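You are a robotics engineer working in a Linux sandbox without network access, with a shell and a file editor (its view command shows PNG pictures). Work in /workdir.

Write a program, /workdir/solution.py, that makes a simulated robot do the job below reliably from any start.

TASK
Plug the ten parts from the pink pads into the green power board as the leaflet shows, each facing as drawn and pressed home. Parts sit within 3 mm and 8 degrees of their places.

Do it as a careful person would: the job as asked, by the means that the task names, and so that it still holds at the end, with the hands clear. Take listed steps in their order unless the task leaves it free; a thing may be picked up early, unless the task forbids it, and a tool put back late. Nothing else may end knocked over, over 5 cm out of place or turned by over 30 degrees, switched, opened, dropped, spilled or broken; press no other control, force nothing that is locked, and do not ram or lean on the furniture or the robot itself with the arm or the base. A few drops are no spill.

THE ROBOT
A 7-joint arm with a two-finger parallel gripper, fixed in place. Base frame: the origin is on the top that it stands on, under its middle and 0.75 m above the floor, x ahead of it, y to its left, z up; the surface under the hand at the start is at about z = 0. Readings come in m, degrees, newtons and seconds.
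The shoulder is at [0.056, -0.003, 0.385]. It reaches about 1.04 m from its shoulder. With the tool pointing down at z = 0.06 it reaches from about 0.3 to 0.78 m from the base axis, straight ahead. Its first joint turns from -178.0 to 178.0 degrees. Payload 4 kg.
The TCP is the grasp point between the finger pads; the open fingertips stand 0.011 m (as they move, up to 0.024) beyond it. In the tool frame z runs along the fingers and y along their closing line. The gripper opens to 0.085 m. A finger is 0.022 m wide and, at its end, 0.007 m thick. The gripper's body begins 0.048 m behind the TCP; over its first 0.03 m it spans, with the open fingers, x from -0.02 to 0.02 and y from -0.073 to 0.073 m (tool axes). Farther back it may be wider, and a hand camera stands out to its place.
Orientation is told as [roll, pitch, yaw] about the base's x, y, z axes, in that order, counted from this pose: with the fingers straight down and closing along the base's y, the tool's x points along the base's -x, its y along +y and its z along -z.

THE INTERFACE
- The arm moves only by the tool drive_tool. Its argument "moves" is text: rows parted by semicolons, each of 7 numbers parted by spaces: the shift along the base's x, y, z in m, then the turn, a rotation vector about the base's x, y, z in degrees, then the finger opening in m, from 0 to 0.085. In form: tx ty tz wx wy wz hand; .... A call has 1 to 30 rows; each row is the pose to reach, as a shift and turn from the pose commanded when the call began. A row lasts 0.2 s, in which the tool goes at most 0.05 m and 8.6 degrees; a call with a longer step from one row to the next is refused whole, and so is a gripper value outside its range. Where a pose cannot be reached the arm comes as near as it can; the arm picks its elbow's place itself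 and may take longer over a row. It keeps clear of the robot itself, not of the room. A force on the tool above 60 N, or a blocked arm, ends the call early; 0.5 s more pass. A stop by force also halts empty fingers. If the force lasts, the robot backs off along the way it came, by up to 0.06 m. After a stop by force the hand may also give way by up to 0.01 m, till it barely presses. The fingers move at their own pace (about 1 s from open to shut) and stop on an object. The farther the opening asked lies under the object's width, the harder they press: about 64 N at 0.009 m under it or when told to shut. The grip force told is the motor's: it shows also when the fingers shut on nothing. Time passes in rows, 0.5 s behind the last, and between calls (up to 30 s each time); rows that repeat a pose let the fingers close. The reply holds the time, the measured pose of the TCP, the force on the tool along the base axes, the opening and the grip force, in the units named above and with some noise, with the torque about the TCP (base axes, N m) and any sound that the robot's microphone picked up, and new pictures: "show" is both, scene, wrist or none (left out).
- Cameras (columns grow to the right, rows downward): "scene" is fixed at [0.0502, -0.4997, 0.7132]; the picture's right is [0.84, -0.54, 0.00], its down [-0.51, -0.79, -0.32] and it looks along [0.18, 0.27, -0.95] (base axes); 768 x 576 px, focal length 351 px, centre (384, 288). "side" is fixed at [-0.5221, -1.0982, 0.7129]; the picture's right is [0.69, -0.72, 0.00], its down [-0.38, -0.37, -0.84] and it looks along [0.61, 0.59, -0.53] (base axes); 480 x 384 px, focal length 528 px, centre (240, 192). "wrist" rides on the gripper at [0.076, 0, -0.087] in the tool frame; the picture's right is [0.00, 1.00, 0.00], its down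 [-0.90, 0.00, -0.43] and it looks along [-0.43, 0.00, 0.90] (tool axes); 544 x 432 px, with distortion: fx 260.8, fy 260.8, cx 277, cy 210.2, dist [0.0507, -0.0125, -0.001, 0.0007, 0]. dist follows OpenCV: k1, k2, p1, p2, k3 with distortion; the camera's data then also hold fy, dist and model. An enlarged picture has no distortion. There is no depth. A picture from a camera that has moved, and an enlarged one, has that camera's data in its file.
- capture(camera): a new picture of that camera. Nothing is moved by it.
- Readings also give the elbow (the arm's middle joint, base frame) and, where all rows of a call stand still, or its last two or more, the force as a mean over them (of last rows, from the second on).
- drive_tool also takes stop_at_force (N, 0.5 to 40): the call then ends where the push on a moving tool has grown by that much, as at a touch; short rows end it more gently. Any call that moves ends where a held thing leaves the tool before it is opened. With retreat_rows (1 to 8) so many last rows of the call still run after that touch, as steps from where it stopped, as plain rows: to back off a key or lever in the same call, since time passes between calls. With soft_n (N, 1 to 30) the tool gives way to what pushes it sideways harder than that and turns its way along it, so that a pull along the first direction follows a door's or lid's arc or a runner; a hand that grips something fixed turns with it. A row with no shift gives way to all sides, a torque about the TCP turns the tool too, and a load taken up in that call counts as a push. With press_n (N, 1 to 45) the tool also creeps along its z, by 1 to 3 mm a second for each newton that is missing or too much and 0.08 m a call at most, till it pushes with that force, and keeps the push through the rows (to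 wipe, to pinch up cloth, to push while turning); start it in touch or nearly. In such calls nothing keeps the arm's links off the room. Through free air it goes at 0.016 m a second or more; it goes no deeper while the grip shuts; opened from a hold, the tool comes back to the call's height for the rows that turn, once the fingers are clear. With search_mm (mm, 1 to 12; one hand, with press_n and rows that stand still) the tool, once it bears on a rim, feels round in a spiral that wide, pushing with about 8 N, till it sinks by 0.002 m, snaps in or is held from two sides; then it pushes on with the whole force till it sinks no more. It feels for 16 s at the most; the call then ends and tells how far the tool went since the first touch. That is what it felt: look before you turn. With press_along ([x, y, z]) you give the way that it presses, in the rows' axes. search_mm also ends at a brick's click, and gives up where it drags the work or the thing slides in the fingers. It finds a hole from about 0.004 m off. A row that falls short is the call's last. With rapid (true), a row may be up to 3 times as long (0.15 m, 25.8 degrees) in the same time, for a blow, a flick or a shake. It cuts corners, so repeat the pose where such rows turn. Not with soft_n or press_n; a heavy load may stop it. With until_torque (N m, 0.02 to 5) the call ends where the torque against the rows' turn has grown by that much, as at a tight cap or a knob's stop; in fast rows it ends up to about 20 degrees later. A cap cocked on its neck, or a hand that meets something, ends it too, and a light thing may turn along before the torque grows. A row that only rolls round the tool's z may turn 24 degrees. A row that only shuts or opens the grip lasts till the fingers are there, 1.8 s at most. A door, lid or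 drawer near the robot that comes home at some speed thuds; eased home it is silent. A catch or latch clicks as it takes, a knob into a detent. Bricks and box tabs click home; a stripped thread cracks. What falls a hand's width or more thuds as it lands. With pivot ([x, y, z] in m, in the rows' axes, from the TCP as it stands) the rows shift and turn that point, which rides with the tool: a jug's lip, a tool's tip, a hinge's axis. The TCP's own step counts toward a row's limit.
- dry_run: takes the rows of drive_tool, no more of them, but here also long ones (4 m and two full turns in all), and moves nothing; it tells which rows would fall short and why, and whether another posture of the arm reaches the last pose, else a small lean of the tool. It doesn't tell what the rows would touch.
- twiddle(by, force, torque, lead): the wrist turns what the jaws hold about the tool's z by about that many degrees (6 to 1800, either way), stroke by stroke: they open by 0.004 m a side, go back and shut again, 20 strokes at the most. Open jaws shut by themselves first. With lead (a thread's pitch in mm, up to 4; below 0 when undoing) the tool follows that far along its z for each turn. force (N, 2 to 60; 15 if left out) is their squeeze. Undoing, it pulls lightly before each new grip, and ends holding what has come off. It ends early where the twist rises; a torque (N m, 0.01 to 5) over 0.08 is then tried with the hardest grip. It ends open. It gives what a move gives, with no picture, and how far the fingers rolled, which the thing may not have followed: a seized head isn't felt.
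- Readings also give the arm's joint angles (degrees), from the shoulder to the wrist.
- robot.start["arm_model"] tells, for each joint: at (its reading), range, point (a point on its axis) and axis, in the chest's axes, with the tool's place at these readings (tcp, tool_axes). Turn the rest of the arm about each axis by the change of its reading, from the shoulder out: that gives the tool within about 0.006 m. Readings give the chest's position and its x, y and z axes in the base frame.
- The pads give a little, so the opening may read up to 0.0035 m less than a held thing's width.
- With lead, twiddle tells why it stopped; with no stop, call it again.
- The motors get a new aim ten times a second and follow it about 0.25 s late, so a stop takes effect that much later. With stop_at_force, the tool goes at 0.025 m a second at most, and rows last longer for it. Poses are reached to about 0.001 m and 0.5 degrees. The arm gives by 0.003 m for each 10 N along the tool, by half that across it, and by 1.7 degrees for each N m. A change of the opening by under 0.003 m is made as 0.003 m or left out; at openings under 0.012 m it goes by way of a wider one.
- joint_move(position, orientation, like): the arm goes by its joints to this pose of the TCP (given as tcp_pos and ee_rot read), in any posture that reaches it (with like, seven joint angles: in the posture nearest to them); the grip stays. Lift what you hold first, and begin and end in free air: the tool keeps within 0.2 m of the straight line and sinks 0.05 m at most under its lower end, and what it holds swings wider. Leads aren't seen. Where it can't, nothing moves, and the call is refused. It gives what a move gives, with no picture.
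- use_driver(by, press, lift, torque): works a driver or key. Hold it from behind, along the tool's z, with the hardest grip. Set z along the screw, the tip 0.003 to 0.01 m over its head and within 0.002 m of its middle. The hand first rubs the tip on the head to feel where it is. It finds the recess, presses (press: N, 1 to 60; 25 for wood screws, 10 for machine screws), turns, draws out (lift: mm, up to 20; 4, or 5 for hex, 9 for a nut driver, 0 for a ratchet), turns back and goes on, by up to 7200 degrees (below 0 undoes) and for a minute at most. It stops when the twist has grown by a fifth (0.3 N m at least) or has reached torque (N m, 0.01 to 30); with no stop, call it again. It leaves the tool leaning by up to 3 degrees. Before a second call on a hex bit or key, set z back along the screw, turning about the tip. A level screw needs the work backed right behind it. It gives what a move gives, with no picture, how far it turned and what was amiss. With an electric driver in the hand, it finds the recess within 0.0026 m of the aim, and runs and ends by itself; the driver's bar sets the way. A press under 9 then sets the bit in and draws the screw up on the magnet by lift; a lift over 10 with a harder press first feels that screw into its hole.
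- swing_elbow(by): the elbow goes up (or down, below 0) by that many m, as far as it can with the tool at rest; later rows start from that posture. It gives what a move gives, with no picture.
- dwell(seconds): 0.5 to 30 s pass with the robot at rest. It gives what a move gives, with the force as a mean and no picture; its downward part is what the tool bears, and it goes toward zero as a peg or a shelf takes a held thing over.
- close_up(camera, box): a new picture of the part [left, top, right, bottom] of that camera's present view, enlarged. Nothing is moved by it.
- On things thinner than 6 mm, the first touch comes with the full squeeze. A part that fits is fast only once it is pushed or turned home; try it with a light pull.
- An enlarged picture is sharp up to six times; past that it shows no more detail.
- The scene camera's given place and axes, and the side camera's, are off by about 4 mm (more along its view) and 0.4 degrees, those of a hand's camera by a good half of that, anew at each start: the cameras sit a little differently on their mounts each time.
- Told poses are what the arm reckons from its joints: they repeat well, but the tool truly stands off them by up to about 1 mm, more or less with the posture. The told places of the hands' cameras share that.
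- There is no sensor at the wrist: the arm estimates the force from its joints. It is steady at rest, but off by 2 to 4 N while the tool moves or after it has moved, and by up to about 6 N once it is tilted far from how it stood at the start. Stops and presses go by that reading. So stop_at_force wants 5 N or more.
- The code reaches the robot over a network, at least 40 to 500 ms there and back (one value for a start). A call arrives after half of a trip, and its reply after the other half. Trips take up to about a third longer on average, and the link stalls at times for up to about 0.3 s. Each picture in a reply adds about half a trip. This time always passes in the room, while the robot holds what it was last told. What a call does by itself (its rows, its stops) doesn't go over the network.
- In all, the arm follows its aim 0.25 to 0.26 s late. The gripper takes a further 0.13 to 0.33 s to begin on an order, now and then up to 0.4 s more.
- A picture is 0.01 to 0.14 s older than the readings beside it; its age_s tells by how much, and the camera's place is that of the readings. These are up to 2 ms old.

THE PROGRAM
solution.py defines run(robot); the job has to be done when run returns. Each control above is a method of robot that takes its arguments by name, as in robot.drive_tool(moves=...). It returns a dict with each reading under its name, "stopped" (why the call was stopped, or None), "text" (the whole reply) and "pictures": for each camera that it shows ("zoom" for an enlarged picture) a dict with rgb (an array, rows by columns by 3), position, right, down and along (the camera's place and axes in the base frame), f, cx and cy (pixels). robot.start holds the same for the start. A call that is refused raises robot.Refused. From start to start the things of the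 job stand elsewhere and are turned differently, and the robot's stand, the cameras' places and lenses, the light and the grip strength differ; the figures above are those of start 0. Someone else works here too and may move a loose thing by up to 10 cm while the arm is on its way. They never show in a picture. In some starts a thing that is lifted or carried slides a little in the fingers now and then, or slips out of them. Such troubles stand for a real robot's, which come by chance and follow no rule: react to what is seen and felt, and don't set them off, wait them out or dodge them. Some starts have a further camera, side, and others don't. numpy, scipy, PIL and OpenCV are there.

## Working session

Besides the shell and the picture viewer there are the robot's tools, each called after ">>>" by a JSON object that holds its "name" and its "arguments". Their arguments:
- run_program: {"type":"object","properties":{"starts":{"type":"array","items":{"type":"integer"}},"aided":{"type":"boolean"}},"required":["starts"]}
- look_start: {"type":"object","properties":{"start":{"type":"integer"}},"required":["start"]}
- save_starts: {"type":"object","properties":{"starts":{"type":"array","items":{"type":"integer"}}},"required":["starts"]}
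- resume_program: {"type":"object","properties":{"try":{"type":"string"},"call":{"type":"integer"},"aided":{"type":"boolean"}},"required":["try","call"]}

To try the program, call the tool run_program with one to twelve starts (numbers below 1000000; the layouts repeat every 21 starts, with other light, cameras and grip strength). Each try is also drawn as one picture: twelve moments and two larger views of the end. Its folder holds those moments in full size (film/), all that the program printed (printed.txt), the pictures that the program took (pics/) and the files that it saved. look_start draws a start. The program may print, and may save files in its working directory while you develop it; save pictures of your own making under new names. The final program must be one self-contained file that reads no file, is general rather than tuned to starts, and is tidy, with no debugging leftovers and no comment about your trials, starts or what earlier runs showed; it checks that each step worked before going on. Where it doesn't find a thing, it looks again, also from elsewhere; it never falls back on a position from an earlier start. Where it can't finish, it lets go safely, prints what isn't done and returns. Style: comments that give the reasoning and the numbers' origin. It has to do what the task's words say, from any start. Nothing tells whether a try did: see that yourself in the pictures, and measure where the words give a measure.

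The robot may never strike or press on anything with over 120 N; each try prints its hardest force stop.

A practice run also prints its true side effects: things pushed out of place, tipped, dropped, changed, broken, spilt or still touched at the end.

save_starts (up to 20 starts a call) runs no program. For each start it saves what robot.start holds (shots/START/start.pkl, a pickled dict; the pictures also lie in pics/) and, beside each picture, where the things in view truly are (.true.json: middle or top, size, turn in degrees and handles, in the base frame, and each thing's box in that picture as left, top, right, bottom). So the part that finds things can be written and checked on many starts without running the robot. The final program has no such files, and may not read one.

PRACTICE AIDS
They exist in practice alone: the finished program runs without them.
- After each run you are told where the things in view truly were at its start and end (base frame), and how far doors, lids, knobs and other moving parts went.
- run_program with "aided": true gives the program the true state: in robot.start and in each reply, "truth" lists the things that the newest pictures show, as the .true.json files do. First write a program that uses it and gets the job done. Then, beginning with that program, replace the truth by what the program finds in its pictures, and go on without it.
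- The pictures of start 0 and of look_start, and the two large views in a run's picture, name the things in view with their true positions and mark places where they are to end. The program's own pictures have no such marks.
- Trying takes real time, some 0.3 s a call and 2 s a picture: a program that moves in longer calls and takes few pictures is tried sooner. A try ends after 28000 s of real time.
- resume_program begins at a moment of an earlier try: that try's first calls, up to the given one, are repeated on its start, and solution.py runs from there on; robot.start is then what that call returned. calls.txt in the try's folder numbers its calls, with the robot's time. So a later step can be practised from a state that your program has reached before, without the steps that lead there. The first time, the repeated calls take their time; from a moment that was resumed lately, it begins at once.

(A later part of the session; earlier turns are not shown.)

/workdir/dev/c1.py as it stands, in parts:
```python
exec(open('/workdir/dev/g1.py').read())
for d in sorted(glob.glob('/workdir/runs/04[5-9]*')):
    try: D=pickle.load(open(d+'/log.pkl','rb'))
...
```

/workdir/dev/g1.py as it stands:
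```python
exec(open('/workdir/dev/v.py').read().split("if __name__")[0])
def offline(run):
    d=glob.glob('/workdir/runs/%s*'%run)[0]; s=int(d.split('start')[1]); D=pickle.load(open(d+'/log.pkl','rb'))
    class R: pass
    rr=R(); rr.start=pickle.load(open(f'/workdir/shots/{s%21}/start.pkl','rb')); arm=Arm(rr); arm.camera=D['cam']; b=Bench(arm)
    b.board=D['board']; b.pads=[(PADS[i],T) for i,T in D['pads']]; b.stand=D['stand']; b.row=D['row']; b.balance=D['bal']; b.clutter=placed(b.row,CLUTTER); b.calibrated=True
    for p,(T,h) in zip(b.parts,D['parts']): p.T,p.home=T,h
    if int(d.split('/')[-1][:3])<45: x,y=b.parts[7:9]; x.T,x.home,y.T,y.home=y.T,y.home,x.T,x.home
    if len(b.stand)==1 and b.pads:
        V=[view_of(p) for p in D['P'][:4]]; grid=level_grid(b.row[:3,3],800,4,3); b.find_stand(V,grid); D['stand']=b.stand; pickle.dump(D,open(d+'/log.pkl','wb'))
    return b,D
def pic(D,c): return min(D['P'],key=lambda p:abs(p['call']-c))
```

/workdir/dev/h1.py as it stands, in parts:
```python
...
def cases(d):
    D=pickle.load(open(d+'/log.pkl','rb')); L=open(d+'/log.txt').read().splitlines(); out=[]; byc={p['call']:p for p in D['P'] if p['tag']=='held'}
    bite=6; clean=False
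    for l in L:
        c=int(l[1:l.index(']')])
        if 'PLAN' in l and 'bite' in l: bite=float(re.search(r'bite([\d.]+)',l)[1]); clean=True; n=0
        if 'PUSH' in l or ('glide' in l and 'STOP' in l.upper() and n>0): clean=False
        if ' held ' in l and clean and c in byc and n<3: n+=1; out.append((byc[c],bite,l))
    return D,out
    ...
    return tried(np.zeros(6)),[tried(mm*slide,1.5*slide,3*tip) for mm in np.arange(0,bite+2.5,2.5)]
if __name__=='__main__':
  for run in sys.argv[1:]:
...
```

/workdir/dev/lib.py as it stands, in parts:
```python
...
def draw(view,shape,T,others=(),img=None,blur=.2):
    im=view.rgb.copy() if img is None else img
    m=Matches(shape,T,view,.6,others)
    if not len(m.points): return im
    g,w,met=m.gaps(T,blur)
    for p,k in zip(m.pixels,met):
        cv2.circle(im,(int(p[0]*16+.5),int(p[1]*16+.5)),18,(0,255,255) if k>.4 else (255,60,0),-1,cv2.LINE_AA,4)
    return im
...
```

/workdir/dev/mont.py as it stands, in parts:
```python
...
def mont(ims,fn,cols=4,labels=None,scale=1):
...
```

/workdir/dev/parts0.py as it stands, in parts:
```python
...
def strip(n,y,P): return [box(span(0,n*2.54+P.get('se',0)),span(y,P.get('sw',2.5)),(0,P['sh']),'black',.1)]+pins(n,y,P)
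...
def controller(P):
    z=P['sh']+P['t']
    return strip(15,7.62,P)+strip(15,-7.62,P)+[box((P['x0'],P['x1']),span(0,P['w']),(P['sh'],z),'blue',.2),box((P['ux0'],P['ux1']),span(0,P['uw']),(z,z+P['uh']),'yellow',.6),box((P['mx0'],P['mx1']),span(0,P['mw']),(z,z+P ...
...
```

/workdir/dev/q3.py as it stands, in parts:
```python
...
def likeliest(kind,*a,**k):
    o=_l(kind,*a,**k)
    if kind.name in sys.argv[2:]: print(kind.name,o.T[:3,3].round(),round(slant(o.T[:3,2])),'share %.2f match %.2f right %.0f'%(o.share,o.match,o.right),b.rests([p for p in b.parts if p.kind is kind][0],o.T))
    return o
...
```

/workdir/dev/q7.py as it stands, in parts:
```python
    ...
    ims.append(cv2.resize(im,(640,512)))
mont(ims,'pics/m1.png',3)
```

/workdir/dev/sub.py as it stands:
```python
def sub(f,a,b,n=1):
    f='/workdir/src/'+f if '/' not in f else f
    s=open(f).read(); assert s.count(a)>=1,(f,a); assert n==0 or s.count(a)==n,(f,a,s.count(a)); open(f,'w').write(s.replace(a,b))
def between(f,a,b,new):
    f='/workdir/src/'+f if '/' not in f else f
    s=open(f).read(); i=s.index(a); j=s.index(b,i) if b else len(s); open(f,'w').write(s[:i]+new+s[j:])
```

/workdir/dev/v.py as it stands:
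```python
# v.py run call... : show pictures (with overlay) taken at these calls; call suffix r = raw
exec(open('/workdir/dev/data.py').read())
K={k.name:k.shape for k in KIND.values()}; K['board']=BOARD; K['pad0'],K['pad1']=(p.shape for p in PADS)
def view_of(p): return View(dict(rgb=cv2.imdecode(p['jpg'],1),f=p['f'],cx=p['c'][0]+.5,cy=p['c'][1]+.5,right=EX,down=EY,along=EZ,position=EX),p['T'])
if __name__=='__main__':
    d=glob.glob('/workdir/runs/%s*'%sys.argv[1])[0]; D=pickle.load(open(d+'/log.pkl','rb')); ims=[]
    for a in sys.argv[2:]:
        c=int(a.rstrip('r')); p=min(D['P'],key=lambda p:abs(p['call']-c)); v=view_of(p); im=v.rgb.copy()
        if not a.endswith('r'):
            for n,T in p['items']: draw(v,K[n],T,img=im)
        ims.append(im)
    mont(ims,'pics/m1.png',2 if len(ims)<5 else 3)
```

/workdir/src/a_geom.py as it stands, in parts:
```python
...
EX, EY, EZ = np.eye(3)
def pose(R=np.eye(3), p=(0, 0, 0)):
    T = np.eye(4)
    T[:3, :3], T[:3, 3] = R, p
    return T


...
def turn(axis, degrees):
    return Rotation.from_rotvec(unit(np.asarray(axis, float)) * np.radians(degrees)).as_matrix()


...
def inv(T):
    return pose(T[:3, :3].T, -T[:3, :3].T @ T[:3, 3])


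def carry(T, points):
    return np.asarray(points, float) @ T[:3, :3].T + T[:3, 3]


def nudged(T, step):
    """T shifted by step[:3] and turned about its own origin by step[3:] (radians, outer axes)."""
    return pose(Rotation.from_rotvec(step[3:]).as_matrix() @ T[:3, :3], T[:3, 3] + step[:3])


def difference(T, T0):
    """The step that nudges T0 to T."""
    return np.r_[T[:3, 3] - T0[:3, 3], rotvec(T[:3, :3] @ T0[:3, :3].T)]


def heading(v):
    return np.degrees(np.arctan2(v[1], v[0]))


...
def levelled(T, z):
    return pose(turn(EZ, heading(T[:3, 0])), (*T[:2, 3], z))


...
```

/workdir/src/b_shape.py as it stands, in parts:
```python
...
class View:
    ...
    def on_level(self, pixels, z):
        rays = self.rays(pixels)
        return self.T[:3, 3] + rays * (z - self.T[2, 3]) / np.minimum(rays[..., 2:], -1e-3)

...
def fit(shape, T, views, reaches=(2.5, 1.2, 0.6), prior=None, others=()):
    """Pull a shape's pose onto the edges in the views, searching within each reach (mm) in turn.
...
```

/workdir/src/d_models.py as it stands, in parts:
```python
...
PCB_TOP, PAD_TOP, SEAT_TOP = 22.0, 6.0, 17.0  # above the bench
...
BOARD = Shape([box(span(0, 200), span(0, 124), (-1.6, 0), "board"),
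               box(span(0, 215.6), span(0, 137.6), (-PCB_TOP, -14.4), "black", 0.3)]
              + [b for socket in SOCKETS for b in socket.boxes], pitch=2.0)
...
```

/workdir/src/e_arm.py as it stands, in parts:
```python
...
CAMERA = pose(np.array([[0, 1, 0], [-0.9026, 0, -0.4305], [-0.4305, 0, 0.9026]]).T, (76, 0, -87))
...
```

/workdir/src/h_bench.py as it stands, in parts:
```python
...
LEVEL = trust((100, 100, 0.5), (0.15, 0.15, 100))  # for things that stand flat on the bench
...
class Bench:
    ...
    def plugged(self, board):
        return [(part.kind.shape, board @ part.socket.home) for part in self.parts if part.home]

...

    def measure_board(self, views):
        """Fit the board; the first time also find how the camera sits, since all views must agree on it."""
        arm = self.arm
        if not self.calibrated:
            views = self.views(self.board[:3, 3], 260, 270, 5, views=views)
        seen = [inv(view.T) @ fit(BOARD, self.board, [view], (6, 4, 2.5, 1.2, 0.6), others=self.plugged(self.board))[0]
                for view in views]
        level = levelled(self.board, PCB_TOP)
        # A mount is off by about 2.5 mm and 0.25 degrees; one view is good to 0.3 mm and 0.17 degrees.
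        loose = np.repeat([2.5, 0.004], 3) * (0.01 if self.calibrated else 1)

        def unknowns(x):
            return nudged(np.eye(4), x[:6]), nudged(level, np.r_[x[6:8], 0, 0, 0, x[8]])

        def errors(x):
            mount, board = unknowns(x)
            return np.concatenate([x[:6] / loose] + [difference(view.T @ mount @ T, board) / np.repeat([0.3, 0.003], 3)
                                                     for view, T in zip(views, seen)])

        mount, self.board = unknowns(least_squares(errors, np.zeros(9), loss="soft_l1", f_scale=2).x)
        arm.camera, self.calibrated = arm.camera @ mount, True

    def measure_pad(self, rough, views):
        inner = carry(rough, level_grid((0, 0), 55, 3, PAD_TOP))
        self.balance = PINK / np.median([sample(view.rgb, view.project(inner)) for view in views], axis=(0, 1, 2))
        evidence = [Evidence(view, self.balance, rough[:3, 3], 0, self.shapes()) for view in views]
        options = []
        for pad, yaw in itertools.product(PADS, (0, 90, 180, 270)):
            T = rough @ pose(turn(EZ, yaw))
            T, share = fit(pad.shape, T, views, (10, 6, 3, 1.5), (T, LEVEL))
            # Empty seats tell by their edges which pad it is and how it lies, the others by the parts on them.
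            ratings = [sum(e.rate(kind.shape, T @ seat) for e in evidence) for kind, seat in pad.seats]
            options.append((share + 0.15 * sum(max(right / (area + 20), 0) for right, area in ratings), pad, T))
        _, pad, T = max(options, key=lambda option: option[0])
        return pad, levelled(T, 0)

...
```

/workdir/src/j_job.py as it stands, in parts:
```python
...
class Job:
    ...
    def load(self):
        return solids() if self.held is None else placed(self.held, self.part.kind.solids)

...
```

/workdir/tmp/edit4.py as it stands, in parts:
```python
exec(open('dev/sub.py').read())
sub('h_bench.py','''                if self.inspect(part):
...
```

```bash
cd /workdir && cat > dev/c2.py <<'E'
exec(open('/workdir/dev/g1.py').read())
def calib(views,board,show=True):
    fits=[fit(BOARD,board,[v],(6,4,2.5,1.2,.6)) for v in views]
    seen=[inv(v.T)@f[0] for v,f in zip(views,fits)]
    level=levelled(board,PCB_TOP); loose=np.repeat([2.5,.004],3)
    unk=lambda x:(nudged(np.eye(4),x[:6]),nudged(level,np.r_[x[6:8],0,0,0,x[8]]))
    def errors(x):
        m,b=unk(x); return np.concatenate([x[:6]/loose]+[difference(v.T@m@T,b)/np.repeat([.3,.003],3) for v,T in zip(views,seen)])
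    o=least_squares(errors,np.zeros(9),loss='soft_l1',f_scale=2); m,b=unk(o.x)
    cov=np.linalg.inv(o.jac.T@o.jac)
    if show:
        print('mount',np.round(o.x[:6]*[1,1,1,57.3,57.3,57.3],2),'sd',np.round(np.sqrt(np.diag(cov))[:6]*[1,1,1,57.3,57.3,57.3],2))
        for v,T,f in zip(views,seen,fits):
            print('  eye',np.round(v.T[:3,3]-board[:3,3]),'right',round(heading(v.T[:3,0])),'share %.2f'%f[1],np.round(difference(v.T@m@T,b)*[1,1,1,57.3,57.3,57.3],2))
    return m,b,fits
if __name__=='__main__':
  for run in sys.argv[1:]:
    b,D=offline(run); P=D['P']
    V=[view_of(p) for p in P[4:9]]
    line=open(glob.glob('/workdir/runs/%s*'%run)[0]+'/log.txt').readline(); print(run,line.strip())
    xy=eval(line.split()[2]); B=pose(turn(EZ,float(line.split()[3])),xy)
    m,bb,fits=calib(V,B)
    ims=[]
    for v,f in zip(V,fits):
        im=v.rgb.copy(); draw(v,BOARD,f[0],img=im); ims.append(im)
    if run==sys.argv[1]: mont(ims,'pics/m1.png',3)
E
python dev/c2.py 048_start256 048_start255 048_start252; grep -h "held" runs/048_start25[2-8]/log.txt | head -0; for r in runs/04[78]*; do echo $r $(grep "  held" $r/log.txt | sed 's/.*held \[[^,]*,\([^,]*\),.*/\1/' | sort -n | awk '{a[NR]=$1} END{print a[int(NR*.25)],a[int(NR/2)],a[int(NR*.75)]}'); done
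```

```text
048_start256 [21] board [17.2,-432.9,22.0] -88.9
mount [-2.08  0.65  1.29 -0.31 -0.1  -0.11] sd [0.45 0.42 0.18 0.08 0.1  0.13]
  eye [  57. -102.  243.] right 155 share 0.58 [-0.07  0.04  0.21 -0.26  0.16  0.08]
  eye [-121.    1.  243.] right 90 share 0.57 [-0.53 -0.12  0.04  0.02  0.01 -0.12]
  eye [ 55.  98. 235.] right 25 share 0.60 [ 0.41  0.03 -0.29  0.1  -0.22 -0.01]
  eye [159.  -2. 206.] right 147 share 0.51 [ 0.04  0.74 -0.19  0.15 -0.25  0.01]
  eye [ -82. -140.  206.] right 127 share 0.62 [ 0.09 -0.6  -0.43 -0.04 -0.05  0.03]
048_start255 [23] board [56.6,-429.7,22.0] -99.4
mount [ 1.46 -0.99  0.25 -0.08 -0.09  0.15] sd [0.5  0.46 0.19 0.1  0.13 0.16]
  eye [-102.  -62.  242.] right 94 share 0.55 [-0.   -0.02 -0.12 -0.   -0.25  0.04]
  eye [103. -61. 243.] right 153 share 0.50 [-0.09  0.09 -0.39  0.18  0.26 -0.03]
  eye [ -0. 113. 234.] right 0 share 0.50 [ 0.23  0.17  0.54  0.14 -0.1   0.05]
  eye [-138.   79.  204.] right 10 share 0.50 [-0.08 -0.11 -0.17  0.12  0.14 -0.02]
  eye [   0. -161.  205.] right 157 share 0.54 [-0.04 -0.12  0.09 -0.17 -0.15 -0.04]
048_start252 [22] board [25.6,-425.2,22.0] -93.6
mount [-2.16 -1.23  0.14 -0.01  0.14 -0.15] sd [0.41 0.43 0.17 0.09 0.09 0.15]
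  eye [-120.   -1.  243.] right 64 share 0.59 [-0.21 -0.1  -0.12 -0.02  0.01 -0.01]
  eye [  58. -103.  242.] right 123 share 0.61 [-0.04  0.2   0.06 -0.1   0.23 -0.04]
  eye [100.  57. 235.] right 91 share 0.63 [ 0.32 -0.21  0.15  0.06 -0.39 -0.01]
  eye [-56.  99. 235.] right -25 share 0.62 [ 0.1  -0.04 -0.02  0.02  0.22  0.03]
  eye [ -79. -138.  205.] right 127 share 0.64 [-0.15  0.15 -0.07 -0.08  0.12  0.02]
runs/047_start249 -0.1 0.1 0.2
runs/047_start251 -0.0 0.1 0.1
runs/047_start257 -0.2 -0.2 -0.1
runs/047_start259 0.1 0.1 0.3
runs/048_start252 -0.1 0.0 0.2
runs/048_start253 0.0 0.2 0.3
runs/048_start254 0.1 0.1 0.2
runs/048_start255 -0.1 -0.0 0.1
runs/048_start256 0.6 0.9 1.1
runs/048_start258 -0.0 0.1 0.2
```

```bash
cd /workdir && cat > dev/c3.py <<'E'
exec(open('/workdir/dev/c2.py').read().split("if __name__=='__main__':\n  for run")[0])
run=sys.argv[1]; upto=int(sys.argv[2])
b,D=offline(run); P=D['P']
line=open(glob.glob('/workdir/runs/%s*'%run)[0]+'/log.txt').readline()
B=pose(turn(EZ,float(line.split()[3])),eval(line.split()[2]))
V=[];C=[]
for i,p in enumerate(P):
    if p['call']>upto: break
    v=view_of(p); v.T=p['tool']@CAMERA
    c=v.on_level(v.size/2,22)
    if (4<=i<9) or (np.linalg.norm(c[:2]-B[:2,3])<20 and 450<p['f']<560 and not p['tag']): V.append(v); C.append(p['call'])
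print(C)
m,bb,f=calib(V,B)
print(bb[:3,3])
for T in (inv(CAMERA)@D['cam'],m):
    print('tip err',np.round(carry(CAMERA@T@inv(CAMERA),(0,0,25))-(0,0,25),2))
E
python dev/c3.py 048_start256 700; grep "^\[[0-9]*\] board" runs/048_start256/log.txt
```

```text
[10, 12, 15, 18, 21, 136, 139, 229, 232, 316, 319, 340, 395, 398]
mount [-2.37  0.44  1.13 -0.3  -0.16 -0.03] sd [0.26 0.25 0.12 0.05 0.06 0.1 ]
  eye [  57. -102.  243.] right 155 share 0.58 [ 0.27  0.03  0.06 -0.31  0.17  0.12]
  eye [-121.    1.  243.] right 90 share 0.57 [-0.76 -0.13  0.    0.03  0.02 -0.08]
  eye [ 55.  98. 235.] right 25 share 0.60 [ 0.    0.58 -0.1   0.07 -0.23  0.03]
  eye [159.  -2. 206.] right 147 share 0.51 [ 0.4   0.72 -0.28  0.07 -0.27  0.09]
  eye [ -82. -140.  206.] right 127 share 0.62 [ 0.18 -0.66 -0.64 -0.04  0.    0.07]
  eye [-112.    1.  242.] right -119 share 0.54 [ 0.04 -0.33  0.4   0.07 -0.17 -0.06]
  eye [126.   1. 243.] right -35 share 0.22 [-6.3  -0.23  0.36  0.16 -0.17 -0.11]
  eye [-56. -31. 261.] right 32 share 0.57 [ 0.44  0.45 -0.38 -0.09 -0.19 -0.04]
  eye [119.   1. 243.] right 90 share 0.50 [ 0.35  0.76 -0.51  0.12 -0.21  0.05]
  eye [109. -58. 242.] right -33 share 0.22 [-6.38  0.11 -1.18 -0.16  3.48 -0.04]
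  eye [-96. -58. 242.] right -89 share 0.57 [ 0.4  -0.81  0.21 -0.09 -0.12 -0.03]
  eye [-116.   13.  257.] right -119 share 0.50 [-0.47 -0.98  0.62  0.02  0.   -0.06]
  eye [-68.   0. 263.] right 118 share 0.56 [ 0.01 -0.    0.16  0.03  0.   -0.01]
  eye [116.   0. 243.] right -145 share 0.50 [ 0.28  0.25 -0.1   0.11 -0.14  0.07]
[  18.5  -433.57   22.  ]
tip err [-1.15 -1.5   0.43]
tip err [-1.47 -2.74  0.43]
[21] board [17.2,-432.9,22.0] -88.9
[139] board [19.6,-434.9,22.0] -89.0
[232] board [19.3,-431.5,22.0] -89.0
[319] board [19.9,-435.0,22.0] -89.0
[398] board [17.5,-433.4,22.0] -88.9
[842] board [19.8,-435.8,22.0] -88.9
[902] board [19.8,-435.7,22.0] -88.9
[994] board [20.4,-432.4,22.0] -88.9
[1030] board [18.4,-435.4,22.0] -88.9
[1117] board [20.2,-433.0,22.0] -88.9
[1216] board [19.2,-435.8,22.0] -88.9
[1239] board [18.6,-434.6,22.0] -88.8
[1583] board [20.5,-435.5,22.0] -88.8
[1765] board [19.9,-433.3,22.0] -88.8
```

```bash
cd /workdir && cat > dev/c4.py <<'E'
exec(open('/workdir/dev/g1.py').read())
import re
def calib(views,board,passes,reaches,sig=(.3,.003)):
    cam=np.eye(4); T0=[v.T for v in views]; loose=np.repeat([2.5,.004],3); x0=np.zeros(9); level=levelled(board,PCB_TOP)
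    for k in range(passes):
        fits=[fit(BOARD,inv(T@cam@inv(T))@board if False else (v.T@inv(T@cam))@board,[v],reaches) for v,T in zip(views,T0)]
        seen=[inv(v.T)@f[0] for v,f in zip(views,fits)]
        unk=lambda x:(nudged(np.eye(4),x[:6]),nudged(level,np.r_[x[6:8],0,0,0,x[8]]))
        def errors(x):
            m,b=unk(x); return np.concatenate([x[:6]/loose]+[difference(v.T@m@T,b)/np.repeat(sig,3) for v,T in zip(views,seen)])
        o=least_squares(errors,np.zeros(9),loss='soft_l1',f_scale=2); cam,board=unk(o.x)
    return cam,min(f[1] for f in fits)
tip=lambda T: carry(CAMERA@T@inv(CAMERA),(0,0,20))-(0,0,20)
for d in sorted(glob.glob('/workdir/runs/04[5-9]*')):
    try: D=pickle.load(open(d+'/log.pkl','rb')); L=open(d+'/log.txt').read().splitlines()
    except Exception: continue
    ys=[eval(l.split()[2])[1] for l in L if '  held' in l]
    line=[l for l in L if re.match(r'\[\d+\] board',l)]
    if len(ys)<8 or not line: continue
    line=line[0]; c=int(line.split()[0][1:-1]); P=[p for p in D['P'] if p['call']<=c][-5:]
    V=[view_of(p) for p in P]
    B=pose(turn(EZ,float(line.split()[3])),eval(line.split()[2]))
    old=tip(inv(CAMERA)@D['cam']); truth=old[1]-np.median(ys)
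    B1=fit(BOARD,B,V[:1],(8,5,3,1.5),(B,LEVEL/25))[0]
    out=[]
    for args in ((1,(6,4,2.5,1.2,.6)),(2,(6,4,2.5,1.2,.6)),(2,(10,6,4,2.5,1.2,.6)),(2,(10,6,4,2.5,1.2,.6),(.45,.002))):
        m,s=calib(V,B1,*args); out.append('%5.2f (%5.2f %5.2f) s%.2f'%(tip(m)[1]-truth,*(tip(m)-old)[[0,2]],s))
    print(d[-12:],'%5.2f |'%(old[1]-truth),' | '.join(out),flush=True)
E
time python dev/c4.py
```

```text
046_start228  0.00 |  0.06 ( 0.04 -0.07) s0.56 |  0.06 ( 0.04 -0.07) s0.56 |  0.06 ( 0.04 -0.07) s0.56 |  0.06 ( 0.11 -0.10) s0.56
046_start236  0.20 |  0.16 ( 0.03  0.03) s0.60 |  0.16 ( 0.03  0.03) s0.60 |  0.16 ( 0.03  0.03) s0.60 |  0.15 ( 0.04  0.02) s0.60
046_start238  0.75 |  0.72 ( 0.05  0.06) s0.35 |  0.44 ( 0.35 -0.21) s0.54 |  0.44 ( 0.34 -0.21) s0.54 |  0.31 ( 0.48 -0.25) s0.54
046_start244  0.00 | -0.09 ( 0.04  0.02) s0.55 | -0.08 ( 0.04  0.02) s0.55 | -0.08 ( 0.04  0.02) s0.55 | -0.05 ( 0.06  0.02) s0.55
047_start249  0.10 |  0.14 ( 0.01 -0.05) s0.59 |  0.13 ( 0.01 -0.04) s0.59 |  0.13 ( 0.01 -0.05) s0.59 |  0.10 ( 0.06 -0.05) s0.59
047_start251  0.10 |  0.03 ( 0.02 -0.03) s0.49 |  0.03 ( 0.02 -0.03) s0.49 |  0.03 ( 0.02 -0.03) s0.49 | -0.01 ( 0.03 -0.04) s0.49
047_start257 -0.20 | -0.26 (-0.00  0.01) s0.61 | -0.26 (-0.00  0.01) s0.61 | -0.26 (-0.00  0.01) s0.61 | -0.27 ( 0.04 -0.03) s0.61
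047_start259  0.20 |  0.29 (-0.06 -0.01) s0.59 |  0.29 (-0.06 -0.01) s0.59 |  0.29 (-0.06 -0.01) s0.59 |  0.31 (-0.05  0.00) s0.59
048_start252  0.00 |  0.01 ( 0.05 -0.02) s0.59 |  0.01 ( 0.05 -0.02) s0.59 |  0.01 ( 0.05 -0.02) s0.59 |  0.02 ( 0.06 -0.02) s0.59
048_start253  0.20 |  0.25 (-0.03 -0.02) s0.57 |  0.25 (-0.03 -0.02) s0.57 |  0.25 (-0.03 -0.02) s0.57 |  0.24 (-0.09 -0.01) s0.57
048_start254  0.10 |  0.01 ( 0.03 -0.00) s0.59 |  0.01 ( 0.03 -0.00) s0.59 |  0.01 ( 0.03 -0.00) s0.59 | -0.01 ( 0.03 -0.03) s0.59
048_start255  0.00 | -0.02 (-0.01  0.01) s0.50 | -0.02 (-0.01  0.01) s0.50 | -0.02 (-0.01  0.01) s0.50 | -0.01 ( 0.11 -0.00) s0.50
048_start256  0.90 |  0.88 (-0.33  0.04) s0.22 |  0.13 (-0.59  0.03) s0.51 |  0.13 (-0.59  0.03) s0.51 |  0.18 (-0.55  0.03) s0.51
048_start258  0.20 |  0.17 ( 0.05 -0.02) s0.58 |  0.17 ( 0.05 -0.02) s0.58 |  0.17 ( 0.05 -0.02) s0.58 |  0.15 ( 0.01 -0.01) s0.58
real	0m37.821s
user	0m37.842s
sys	0m0.196s
```

```bash
cd /workdir && cat > /tmp/e.py <<'E'
exec(open('dev/sub.py').read())
between('src/h_bench.py','    def measure_board(self, views):','    def measure_pad(','''    def measure_board(self, views):
        """Fit the board; the first time also find how the camera sits, since all views must agree on it."""
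        arm = self.arm
        if not self.calibrated:
            views = self.views(self.board[:3, 3], 260, 270, 5, views=views)
        # A mount is off by about 2.5 mm and 0.25 degrees; one view is good to 0.3 mm and 0.17 degrees.
        loose = np.repeat([2.5, 0.004], 3) * (0.01 if self.calibrated else 1)

        def unknowns(x):
            return nudged(np.eye(4), x[:6]), nudged(levelled(self.board, PCB_TOP), np.r_[x[6:8], 0, 0, 0, x[8]])

        def errors(x):
            mount, board = unknowns(x)
            return np.concatenate([x[:6] / loose] + [difference(view.T @ mount @ T, board) / np.repeat([0.3, 0.003], 3)
                                                     for view, T in zip(views, seen)])

        # At first the views may differ by more than a fit reaches; each round brings them closer.
        for _ in range(1 if self.calibrated else 3):
            seen = [inv(view.T) @ fit(BOARD, self.board, [view], (6, 4, 2.5, 1.2, 0.6), others=self.plugged(self.board))[0]
                    for view in views]
            mount, self.board = unknowns(least_squares(errors, np.zeros(9), loss="soft_l1", f_scale=2).x)
            arm.camera = arm.camera @ mount
            for view in views:
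                view.T = view.T @ mount
        self.calibrated = True

''')
E
cat dev/sub.py; python /tmp/e.py; sed -n '/def measure_board/,/def measure_pad/p' src/h_bench.py | tail -8; awk -F'[][]' '$2>=245 && $2<=300' runs/048_start256/log.txt | cut -c1-260
```

```text
def sub(f,a,b,n=1):
    f='/workdir/src/'+f if '/' not in f else f
    s=open(f).read(); assert s.count(a)>=1,(f,a); assert n==0 or s.count(a)==n,(f,a,s.count(a)); open(f,'w').write(s.replace(a,b))
def between(f,a,b,new):
    f='/workdir/src/'+f if '/' not in f else f
    s=open(f).read(); i=s.index(a); j=s.index(b,i) if b else len(s); open(f,'w').write(s[:i]+new+s[j:])
                    for view in views]
            mount, self.board = unknowns(least_squares(errors, np.zeros(9), loss="soft_l1", f_scale=2).x)
            arm.camera = arm.camera @ mount
            for view in views:
                view.T = view.T @ mount
        self.calibrated = True

    def measure_pad(self, rough, views):
[248] inspect driver (DRIVE A) True 0.55/0.84 [11.4,-166.1,18.8]
[249]   pad 0.55 [0.8,-0.4,0.0]
[249] PLAN driver (DRIVE A) at [11.4,-166.1,18.8] tilt0 dir 3s w11.0 bite6.6 ax0 lean 15/15 camup tip [2.0,-0.0,9.6]
[250]    grip 17.0 -> 16.4 0N F [1.7,-1.6,1.3]
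[254]    glide z69.0 aim69.2 xy [-0.0,0.2] F [1.0,-0.0,2.0] gap16.4 SNAP 
[255]    glide z51.1 aim51.2 xy [-0.0,0.3] F [0.0,0.0,2.0] gap16.4 SNAP 
[256]    grip 0.0 -> 11.3 54N F [0.0,0.3,2.1]
[261] draw_out done
[261] pick done
[262]   held [-0.3,1.3,-0.1] [0.6,-1.7,0.2] 0.62 grip 10.9 55N
[262] REFUSED joint_move it found no way there; nothing moved
[266]   board [-0.3,3.9,0.1] 0.50
[267]   held [-0.2,1.3,-0.0] [0.6,-1.1,0.2] 0.59 grip 10.9 55N
[269]   board [0.4,-0.0,0.1] 0.45
[270]   held [-0.2,1.3,-0.1] [0.5,-1.4,0.3] 0.62 grip 10.9 54N
[271]    glide z71.8 aim72.1 xy [-0.2,-0.3] F [0.0,0.0,1.0] gap10.9 SNAP 
[276]   PUSH driver (DRIVE A) (0.4,-0.2)6.1@2 6.0@7 6.0@14 5.8@18 5.9@3 no 18
[277]   held [-0.2,1.3,-0.1] [0.4,-1.2,0.4] 0.57 grip 10.9 55N
[280]   board [-0.2,-0.4,0.1] 0.46
[281]   held [-0.2,1.3,-0.1] [0.4,-1.1,0.4] 0.58 grip 10.9 55N
[282]    glide z72.1 aim72.2 xy [-0.4,0.3] F [0.0,2.0,0.0] gap10.9  
[283]    glide z72.1 aim72.2 xy [-0.0,-0.1] F [-0.0,1.0,0.0] gap10.9  
[296]   PUSH driver (DRIVE A) (0.4,0.5)6.1@2 6.2@7 6.1@12 5.3@17 5.0@19 4.6@23 3.8@26 3.3@30 3.0@35 2.6@39 2.2@44 1.9@47 2.7@2 no 47
[296] !! watch_part Slipped the driver (DRIVE A) is no longer in the fingers
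[297]    grip 17.0 -> 17.2 0N F [0.8,0.3,3.8]
[299] insert done
```

```bash
cd /workdir && cat > dev/c5.py <<'E'
import glob,re,numpy as np
rows=[]
for d in sorted(glob.glob('/workdir/runs/04[3-9]*')+glob.glob('/workdir/runs/05*')):
    try: L=open(d+'/log.txt').read().splitlines()
    except Exception: continue
    heldnow=False
    for i,l in enumerate(L):
        if 'pick done' in l: heldnow=True
        if 'insert done' in l or 'put_down done' in l or 'stand done' in l or 'recovered' in l: heldnow=False
        if 'PLAN' in l: plan=' '.join(x for x in l.split() if x[:2] in('ax','bi'))
        if 'PUSH' in l and heldnow:
            pts=[(float(a),float(b)) for a,b in re.findall(r'(-?\d+\.\d)@(-?\d+)',l)]
            name=l.split()[2]; length={'relay':8.1,'blue':6.5,'red':6.5,'terminal':7}.get(name,6)
            pts=[(length-a,b) for a,b in pts]
            rim=max([f for d,f in pts[:int(np.argmax([f for d,f in pts]))+1] if d<0.5],default=0)
            nxt=[x for x in L[i+1:i+3] if 'held' in x or '!!' in x]
            rows.append((d[-12:],l.split()[0],name,plan,rim,'SNAP' in l,max(f for d,f in pts),' '.join('%.1f@%d'%p for p in pts),nxt[0].split(']',1)[1][:45] if nxt and 'SNAP' not in l else ''))
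print(len(rows),'pushes; snaps',sum(r[5] for r in rows),'snaps after rim>=9',sum(r[5] and r[4]>=9 for r in rows))
for r in rows:
    if (not r[5] and r[6]>21) or (r[5] and r[4]>=9): print(*r[:4],'SNAP' if r[5] else 'no',r[7],r[8])
E
python dev/c5.py | cut -c1-250
```

```text
138 pushes; snaps 116 snaps after rim>=9 1
047_start257 [364] driver bite8.9 ax1 no 0.1@1 0.6@6 0.6@12 0.6@17 0.7@23 0.6@2    held [1.2,-0.3,-1.0] [0.1,5.6,-0.0] 0.62 g
047_start257 [419] driver bite8.9 ax1 SNAP -1.4@4 -0.5@7 -0.1@12 1.0@14 1.3@19 2.1@24 5.0@23 5.0@-1 
047_start259 [400] relay bite11.0 ax0 no 0.6@0 1.2@4 1.2@9 1.2@13 1.2@20 1.2@24 1.2@30 1.2@34 1.2@39 1.2@45 1.3@50 0.7@5    held [-0.7,-0.0,1.2] [0.2,0.8,-0.2] 0.74 g
048_start252 [457] red bite8.7 ax0 no -0.5@1 0.6@5 0.9@8 0.8@14 0.9@18 0.9@22 0.9@28 1.0@32 1.0@38 1.1@42 1.2@45 3.6@46 5.5@46 10.1@42 10.1@1    held [0.3,0.3,-4.1] [0.0,-2.0,0.2] 0.67 gr
048_start256 [296] driver bite6.6 ax0 no -0.1@2 -0.2@7 -0.1@12 0.7@17 1.0@19 1.4@23 2.2@26 2.7@30 3.0@35 3.4@39 3.8@44 4.1@47 3.3@2  !! watch_part Slipped the driver (DRIVE A) i
048_start256 [603] relay bite10.8 ax0 no 1.1@1 2.0@4 2.0@10 2.0@14 2.1@18 2.1@26 2.1@30 2.1@33 1.9@39 2.0@42 2.0@46 2.1@51 1.5@0    held [0.2,1.1,-0.2] [0.3,1.0,0.1] 0.77 gri
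048_start256 [1084] blue bite7.5 ax0 no 0.6@1 1.7@3 2.0@7 2.0@12 1.9@17 2.2@20 2.1@26 2.3@30 2.3@34 3.4@38 5.6@40 7.3@41 8.4@43 9.9@46 9.9@3    held [0.4,0.7,-5.9] [0.5,-6.6,-0.2] 0.71 g
```

```bash
cd /workdir && cat >> dev/c5.py <<'E'
import collections
S=collections.defaultdict(list)
for r in rows:
    if r[5]:
        pts=[tuple(map(float,p.split('@'))) for p in r[7].split()]; k=int(np.argmax([f for d,f in pts[:-2]])) if len(pts)>2 else 0
        at=[d for d,f in pts[:k+1] if f>=8]
        S[r[2]].append('%s>%.1f@%d'%('%.1f'%at[0] if at else '',*pts[k]))
for k,v in S.items(): print(k,' '.join(v))
print([ (r[2],r[7].split()[-2]) for r in rows if not r[5] and r[6]<=21])
E
python dev/c5.py | tail -9; awk -F'[][]' '$2>=590 && $2<=640' runs/048_start256/log.txt | grep -v glide | cut -c1-200;  awk -F'[][]' '$2>=400 && $2<=425' runs/047_start259/log.txt | grep -v glide | cut -c1-200
```

```text
relay 1.3>3.7@18 2.2>5.3@36 1.5>4.7@37 2.4>4.8@21 2.6>5.0@26 2.0>4.5@19 1.9>4.5@29 2.0>4.6@23 2.4>5.0@32 2.5>5.6@33 1.6>4.6@22 2.0>4.9@32 1.4>4.3@28 1.7>4.3@24 1.0>3.9@31 2.6>5.4@26 1.9>4.3@18 2.2>4.7@22 1.7>4.1@20 1.7>4.4@32 1.6>4.7@26 2.5>4.6@18 1.8>4.3@20 1.8>4.7@34 2.8>5.4@27 2.2>4.8@24 2.0>4.5@27 2.2>4.8@17
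red 1.6>3.9@18 1.6>2.5@30 1.1>3.6@29 1.0>2.1@31 1.7>5.0@31 2.5>3.1@38 1.7>2.5@43 1.2>2.2@32 1.7>3.2@30 1.2>1.3@19 1.2>3.4@40 1.1>2.4@37 0.9>2.0@36
blue 1.4>3.4@17 1.6>3.0@38 1.3>3.7@21 0.8>1.0@31 0.9>2.1@30 1.1>3.7@28 1.3>2.3@34 1.7>2.0@17 1.3>2.0@22 1.5>4.1@28 0.5>1.7@22 1.8>4.7@38
terminal 1.0>3.4@19 1.5>2.3@20 0.8>3.5@22 1.7>4.5@26 1.3>3.4@22 0.9>3.7@23 1.4>3.9@19 1.1>3.5@24 1.4>3.4@12 2.2>3.6@13 2.3>3.2@23 0.9>1.9@25 1.1>3.8@18 1.1>3.9@22
controller 3.3>4.3@12 1.5>3.2@19 1.9>3.5@17 1.7>3.6@16 1.7>3.6@16 0.8>3.5@20 1.7>3.5@12 2.3>3.3@13 2.3>4.5@16 1.6>4.0@18
display 1.6>2.5@13 1.4>2.9@15 0.8>3.4@29 1.1>3.2@18 1.0>3.5@24 1.2>3.4@19 1.2>3.2@22 1.0>3.1@23 1.6>3.9@26 0.8>3.5@30
driver 2.4>4.0@19 1.9>3.3@12 0.8>1.4@18 0.7>3.1@17 -0.1>2.1@24 0.9>2.9@22 0.7>0.8@28 1.3>3.4@20 1.1>3.5@16 1.2>3.2@16 1.1>3.1@18 1.4>2.8@12 0.7>4.0@26 0.8>3.9@26 1.2>3.5@22 1.3>1.9@13 0.6>2.4@17 1.0>1.6@22 0.9>3.2@23
radio >3.9@4 3.8>3.8@8 >2.4@7 >3.2@5 7.0>7.0@8 4.3>4.3@8 4.2>5.0@11 >5.1@7 1.1>3.3@12 2.9>2.9@8
[('relay', '0.1@15'), ('display', '-0.5@17'), ('driver', '0.4@16'), ('driver', '0.6@16'), ('driver', '0.3@18'), ('driver', '0.4@18'), ('driver', '0.0@20'), ('driver', '-0.1@18'), ('driver', '0.6@16'), ('red', '0.5@18'), ('driver', '0.5@16'), ('driver', '0.2@18'), ('relay', '0.3@16'), ('relay', '0.1@17'), ('relay', '0.5@16'), ('relay', '0.4@16')]
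[603]   PUSH relay (RELAY 1) (-0.2,0.3)7.0@1 6.1@4 6.1@10 6.1@14 6.0@18 6.0@26 6.0@30 6.0@33 6.2@39 6.1@42 6.1@46 6.0@51 6.6@0 no 51
[604]   held [0.2,1.1,-0.2] [0.3,1.0,0.1] 0.77 grip 21.8 54N
[607]   board [0.7,-0.2,-0.0] 0.64
[608]   held [0.3,1.1,-0.2] [0.2,1.1,0.1] 0.77 grip 21.8 55N
[628]   PUSH relay (RELAY 1) (-0.1,0.3)7.3@1 6.2@5 5.3@8 4.9@13 4.4@16 4.0@21 3.1@24 2.7@27 (-0.3,-1.1)-1.6@24 (-0.4,-1.1)-1.6@2 SNAP
[629]    grip 27.7 -> 27.7 0N F [0.0,2.3,0.8]
[631] insert done
[632]   board [-0.1,-0.2,0.1] 0.65
[633]   shows_home relay (RELAY 1) True 0.86 [0.1,0.0,0.1,-0.4,-0.0,-0.3]
[639] inspect relay (RELAY 2) True 0.61/0.81 [130.2,-725.3,12.4]
[640]   pad 0.70 [0.0,0.0,-0.5]
[640] PLAN relay (RELAY 2) at [130.2,-725.3,12.4] tilt106 TWO>90 28s w21.7 bite6.1 ax0 lean 9/25 camdn tip [0.0,1.3,11.4]
[400]   PUSH relay (RELAY 2) (0.3,-0.2)7.5@-0 6.9@4 6.9@9 6.9@13 6.9@20 6.9@24 6.9@30 6.9@34 6.9@39 6.9@45 6.8@50 7.4@5 no 50
[401]   held [-0.7,-0.0,1.2] [0.2,0.8,-0.2] 0.74 grip 22.0 51N
[404]   board [0.5,0.2,-0.2] 0.68
[405]   held [-0.7,-0.1,1.2] [0.3,0.8,-0.2] 0.70 grip 22.0 51N
[419]   PUSH relay (RELAY 2) (0.1,-0.0)7.6@-0 6.6@3 5.8@7 5.5@12 4.8@16 4.4@20 3.3@22 2.7@26 (-0.1,-1.0)-1.3@24 (-0.2,-0.9)-1.3@2 SNAP
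[420]    grip 27.7 -> 27.7 0N F [2.1,1.3,-1.1]
[422] insert done
[423]   board [0.1,0.2,-0.1] 0.67
[424]   shows_home relay (RELAY 2) True 0.87 [-0.0,-0.0,0.1,-0.5,-0.2,-0.4]
```

```bash
cd /workdir && cat > lu.sh <<'E'
#!/bin/bash
# lu.sh RUN... : unusual lines only
cd /workdir; for r in "$@"; do for d in runs/$r*; do echo "== $d $(tail -1 $d/calls.txt | cut -c1-20)"; grep -E "!!|NOROOM|STUCK|False|missing \['|PUSH.* no |TWO|SEAT|shove|press done|REFUSED drive" $d/log.txt | grep -v "PLAN controller.*TWO>0" | sed -E 's/ \([A-Z0-9 ]*\)//; s/ tip .*//; s/  */ /g; s/(PUSH [a-z]* ?[a-z]*).* ([-0-9.]+@[0-9]+ [-0-9.]+@[-0-9]+ no)/\1 \2/' | cut -c1-110; done; done
E
chmod +x lu.sh; ./lu.sh 048_start252 048_start253 048_start254 048_start255 048_start258
```

```text
== runs/048_start252 668 1101.1 s close_u
[435] PUSH red fuse 6.0@18 6.8@2 no 18
[457] PUSH red fuse -3.6@42 -3.6@1 no 42
[460] STUCK
[483] press done
[491] PLAN blue fuse at [122.2,-657.9,8.8] tilt107 TWO>86 10s w19.1 bite2.5 ax0 lean 14/19 camup
[509] !! put_down Mishap the tool fell short of its place
[515] !! put_down Mishap the tool fell short of its place
[595] PLAN terminal plug at [80.0,-639.6,12.8] tilt90 TWO>90 14s w22.0 bite6.6 ax2 lean 0/0 camdn
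== runs/048_start253 689 1185.5 s close_u
[37] spot missing ['driver']
[213] PLAN driver at [213.7,-186.5,14.2] tilt101 TWO>101 32s w11.0 bite6.0 ax0 lean 9/9 camup
[300] STUCK
[303] STUCK
[340] PLAN relay at [576.8,-376.9,10.5] tilt90 TWO>90 25s w32.0 bite6.1 ax2 lean 12/4 camdn
[506] PLAN blue fuse at [413.0,-368.0,1.9] tilt88 TWO>86 13s w19.1 bite3.1 ax0 lean 4/1 camdn
[531] PLAN blue fuse at [508.0,-409.7,8.1] tilt87 SEAT 10s w19.1 bite2.7 ax0 lean 47/40 camup
[618] PLAN terminal plug at [468.4,-529.1,10.1] tilt90 TWO>90 16s w22.0 bite5.8 ax2 lean 8/10 camup
== runs/048_start254 1053 1994.6 s close_
[53] STUCK
[56] STUCK
[220] !! glide Slipped the part slipped out of the fingers
[220] !! travel Slipped the part slipped out of the fingers
[220] !! insert Slipped the part slipped out of the fingers
[253] PLAN driver at [93.0,-305.4,10.8] tilt104 TWO>0 43s w15.6 bite6.0 ax1 lean 44/60 camup
[358] !! travel Slipped the part slipped out of the fingers
[358] !! insert Slipped the part slipped out of the fingers
[390] PLAN radio at [-10.4,-282.9,8.7] tilt92 TWO>90 19s w20.0 bite3.1 ax0 lean 4/5 camdn
[422] PLAN radio at [121.4,-647.9,8.7] tilt91 TWO>90 16s w20.0 bite3.0 ax0 lean 1/0 camdn
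[452] PLAN radio at [121.6,-647.9,9.0] tilt91 TWO>90 17s w20.0 bite3.0 ax0 lean 1/0 camdn
[480] PLAN radio at [121.9,-647.4,8.6] tilt91 TWO>90 17s w20.0 bite2.7 ax0 lean 1/0 camdn
[505] PLAN radio at [122.3,-647.1,8.8] tilt91 TWO>90 17s w20.0 bite3.0 ax0 lean 1/0 camdn
[533] PLAN radio at [122.7,-646.8,8.8] tilt91 TWO>90 19s w20.0 bite3.1 ax0 lean 4/5 camup
[563] PLAN radio at [120.7,-647.2,9.2] tilt91 TWO>90 20s w20.0 bite3.3 ax0 lean 1/0 camdn
[593] PLAN radio at [122.1,-647.1,8.7] tilt91 TWO>90 18s w20.0 bite3.0 ax0 lean 1/0 camdn
[616] PLAN radio at [122.0,-647.2,8.7] tilt91 TWO>90 18s w20.0 bite3.0 ax0 lean 1/0 camdn
[645] PLAN radio at [122.1,-647.7,9.0] tilt91 TWO>90 18s w20.0 bite3.0 ax0 lean 1/0 camdn
[716] PLAN relay at [37.3,-572.4,14.7] tilt102 TWO>90 19s w32.0 bite6.1 ax2 lean 14/4 camdn
[883] PLAN blue fuse at [108.3,-577.3,8.0] tilt87 TWO>86 10s w19.1 bite3.6 ax0 lean 2/1 camdn
[909] PLAN blue fuse at [-1.6,-599.9,8.1] tilt87 SEAT 9s w19.1 bite2.8 ax0 lean 62/25 camdn
== runs/048_start255 607 971.8 s close_up
[159] PUSH driver  5.5@16 6.0@2 no 16
[238] STUCK
[241] STUCK
[244] STUCK
[277] PLAN relay at [33.1,-569.6,14.0] tilt91 TWO>90 25s w21.7 bite9.6 ax0 lean 1/1 camdn
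[447] PLAN blue fuse at [126.4,-682.7,7.4] tilt103 TWO>86 12s w19.1 bite2.5 ax0 lean 12/19 camup
[474] PLAN blue fuse at [-13.6,-598.2,7.8] tilt87 SEAT 9s w19.1 bite2.4 ax0 lean 57/30 camdn
== runs/048_start258 624 990.2 s close_up
[293] PLAN relay at [38.1,-564.0,13.8] tilt91 TWO>90 29s w21.7 bite9.6 ax0 lean 1/1 camdn
[457] PLAN blue fuse at [153.7,-713.3,2.7] tilt87 TWO>86 15s w19.1 bite3.0 ax0 lean 3/4 camdn
[485] PLAN blue fuse at [-13.9,-600.4,8.2] tilt87 SEAT 10s w19.1 bite2.7 ax0 lean 47/40 camup
```

```bash
cd /workdir && awk -F'[][]' '$2>=385 && $2<=452' runs/048_start254/log.txt | grep -v "glide.*gap[0-9.]* *$" | cut -c1-200; echo ...; awk -F'[][]' '$2>=640 && $2<=712' runs/048_start254/log.txt | grep -v "glide" | cut -c1-200;  python dev/v.py 048_start254 389 407 421 438 644 680
```

```text
[389] inspect radio (RADIO) True 0.91/0.79 [-10.4,-282.9,8.7]
[390]   pad 0.63 [-0.3,-0.7,-0.3]
[390] PLAN radio (RADIO) at [-10.4,-282.9,8.7] tilt92 TWO>90 19s w20.0 bite3.1 ax0 lean 4/5 camdn tip [0.0,-0.8,18.1]
[391]    grip 26.0 -> 25.9 0N F [-0.8,0.5,-1.6]
[398]    glide z49.2 aim49.5 xy [0.1,0.1] F [-1.0,-0.0,2.0] gap25.9 SNAP 
[399]    glide z31.6 aim31.5 xy [-0.0,-0.4] F [-1.0,-0.0,2.0] gap25.9 SNAP 
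[400]    grip 0.0 -> 20.0 42N F [-0.7,-0.8,2.1]
[402] draw_out done
[402] pick done
[408]   held [-0.2,0.0,0.0] [-0.4,0.1,-0.7] 0.72 grip 20.0 42N
[410]    glide z40.5 aim40.1 xy [0.5,-0.3] F [0.0,2.0,0.0] gap20.0 SNAP 
[411]    glide z40.4 aim40.1 xy [-0.4,0.0] F [-0.0,1.0,0.0] gap20.0 SNAP 
[412]    glide z40.6 aim40.1 xy [-0.3,-0.1] F [0.0,0.0,1.0] gap20.0 SNAP 
[413]    glide z32.0 aim28.1 xy [-0.1,-0.1] F [0.0,1.0,1.0] gap20.0 SNAP stopped in r
[414]    grip 26.0 -> 25.9 0N F [0.3,0.5,0.3]
[416] put_down done
[421] inspect radio (RADIO) True 0.95/0.79 [121.4,-647.9,8.7]
[422]   pad 0.72 [0.1,0.5,-0.9]
[422] PLAN radio (RADIO) at [121.4,-647.9,8.7] tilt91 TWO>90 16s w20.0 bite3.0 ax0 lean 1/0 camdn tip [0.0,-1.4,16.0]
[423]    grip 26.0 -> 25.6 0N F [-0.6,-0.5,-0.3]
[427]    glide z48.7 aim49.2 xy [-0.4,0.1] F [-1.0,0.0,-0.0] gap25.6 SNAP 
[428]    glide z49.5 aim49.2 xy [0.1,0.1] F [-1.0,1.0,-0.0] gap25.6 SNAP 
[429]    glide z30.6 aim31.2 xy [0.6,0.0] F [-1.0,-0.0,-0.0] gap25.6 SNAP 
[430]    glide z30.9 aim31.2 xy [0.7,-0.2] F [0.0,-0.0,-1.0] gap25.6 SNAP 
[431]    glide z31.4 aim31.2 xy [-0.4,0.1] F [-1.0,1.0,-0.0] gap25.6 SNAP 
[432]    grip 0.0 -> 20.0 42N F [-1.3,0.8,-0.2]
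[434] draw_out done
[434] pick done
[437]   held [0.2,0.1,0.4] [-0.2,-0.0,-0.7] 0.75 grip 20.0 42N
[439]    glide z40.3 aim40.0 xy [0.3,-0.0] F [-0.0,0.0,-1.0] gap20.0 SNAP 
[440]    glide z40.3 aim40.0 xy [0.1,0.6] F [0.0,1.0,-1.0] gap20.0 SNAP 
[441]    glide z40.2 aim40.0 xy [-0.6,-0.2] F [1.0,-0.0,-1.0] gap20.0 SNAP 
[442]    glide z39.8 aim40.0 xy [-0.2,0.3] F [0.0,-0.0,-0.0] gap20.0 SNAP 
[443]    glide z31.7 aim28.0 xy [0.3,-0.2] F [1.0,0.0,0.0] gap20.0 SNAP stopped in r
[444]    grip 26.0 -> 25.6 0N F [0.8,0.1,-0.3]
[446] put_down done
[451] inspect radio (RADIO) True 0.89/0.78 [121.6,-647.9,9.0]
[452]   pad 0.73 [0.0,0.0,-1.1]
[452] PLAN radio (RADIO) at [121.6,-647.9,9.0] tilt91 TWO>90 17s w20.0 bite3.0 ax0 lean 1/0 camdn tip [0.0,-1.4,18.0]
...
[644] inspect radio (RADIO) True 0.92/0.79 [122.1,-647.7,9.0]
[645]   pad 0.72 [0.0,0.0,-1.5]
[645] PLAN radio (RADIO) at [122.1,-647.7,9.0] tilt91 TWO>90 18s w20.0 bite3.0 ax0 lean 1/0 camdn tip [0.0,-1.4,18.0]
[646]    grip 26.0 -> 25.6 0N F [0.6,0.5,-0.7]
[652]    grip 0.0 -> 20.0 42N F [-0.6,1.0,-1.2]
[654] draw_out done
[654] pick done
[656]   held [-0.1,0.2,0.1] [-0.3,0.1,-0.7] 0.76 grip 20.0 42N
[664]    grip 26.0 -> 25.9 0N F [0.0,0.6,0.6]
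[666] put_down done
[671] inspect radio (RADIO) True 0.91/0.78 [122.1,-647.1,9.2]
[672]   pad 0.72 [0.3,0.3,-1.1]
[672] PLAN radio (RADIO) at [122.1,-647.1,9.2] tilt91 dir 16s w20.0 bite2.6 ax0 lean 41/50 camup tip [0.0,4.9,5.8]
[673]    grip 26.0 -> 25.6 0N F [-1.6,0.5,0.1]
[679]    grip 0.0 -> 20.0 42N F [0.2,0.3,-0.1]
[681] draw_out done
[681] pick done
[682]   held [-0.2,0.1,0.4] [0.1,0.9,-0.0] 0.71 grip 20.0 26N
[686]   board [0.5,0.2,0.5] 0.59
[687]   held [-0.2,0.1,0.4] [0.1,1.0,-0.0] 0.69 grip 20.0 42N
[689]   board [-0.2,0.1,-0.2] 0.59
[690]   held [-0.3,0.1,0.3] [0.2,0.7,0.1] 0.66 grip 20.0 42N
[704]   PUSH radio (RADIO) (-0.2,-0.7)5.4@1 3.9@3 2.9@6 1.8@9 1.0@11 (0.2,-0.8)-1.6@12 (0.2,-0.7)-1.7@4 SNAP
[705]    grip 26.0 -> 25.6 0N F [-1.1,-0.4,0.2]
[707] insert done
[708]   board [0.0,-0.0,0.3] 0.56
[709]   shows_home radio (RADIO) True 0.78 [0.1,-0.4,0.0,-0.6,-0.1,0.3]
```

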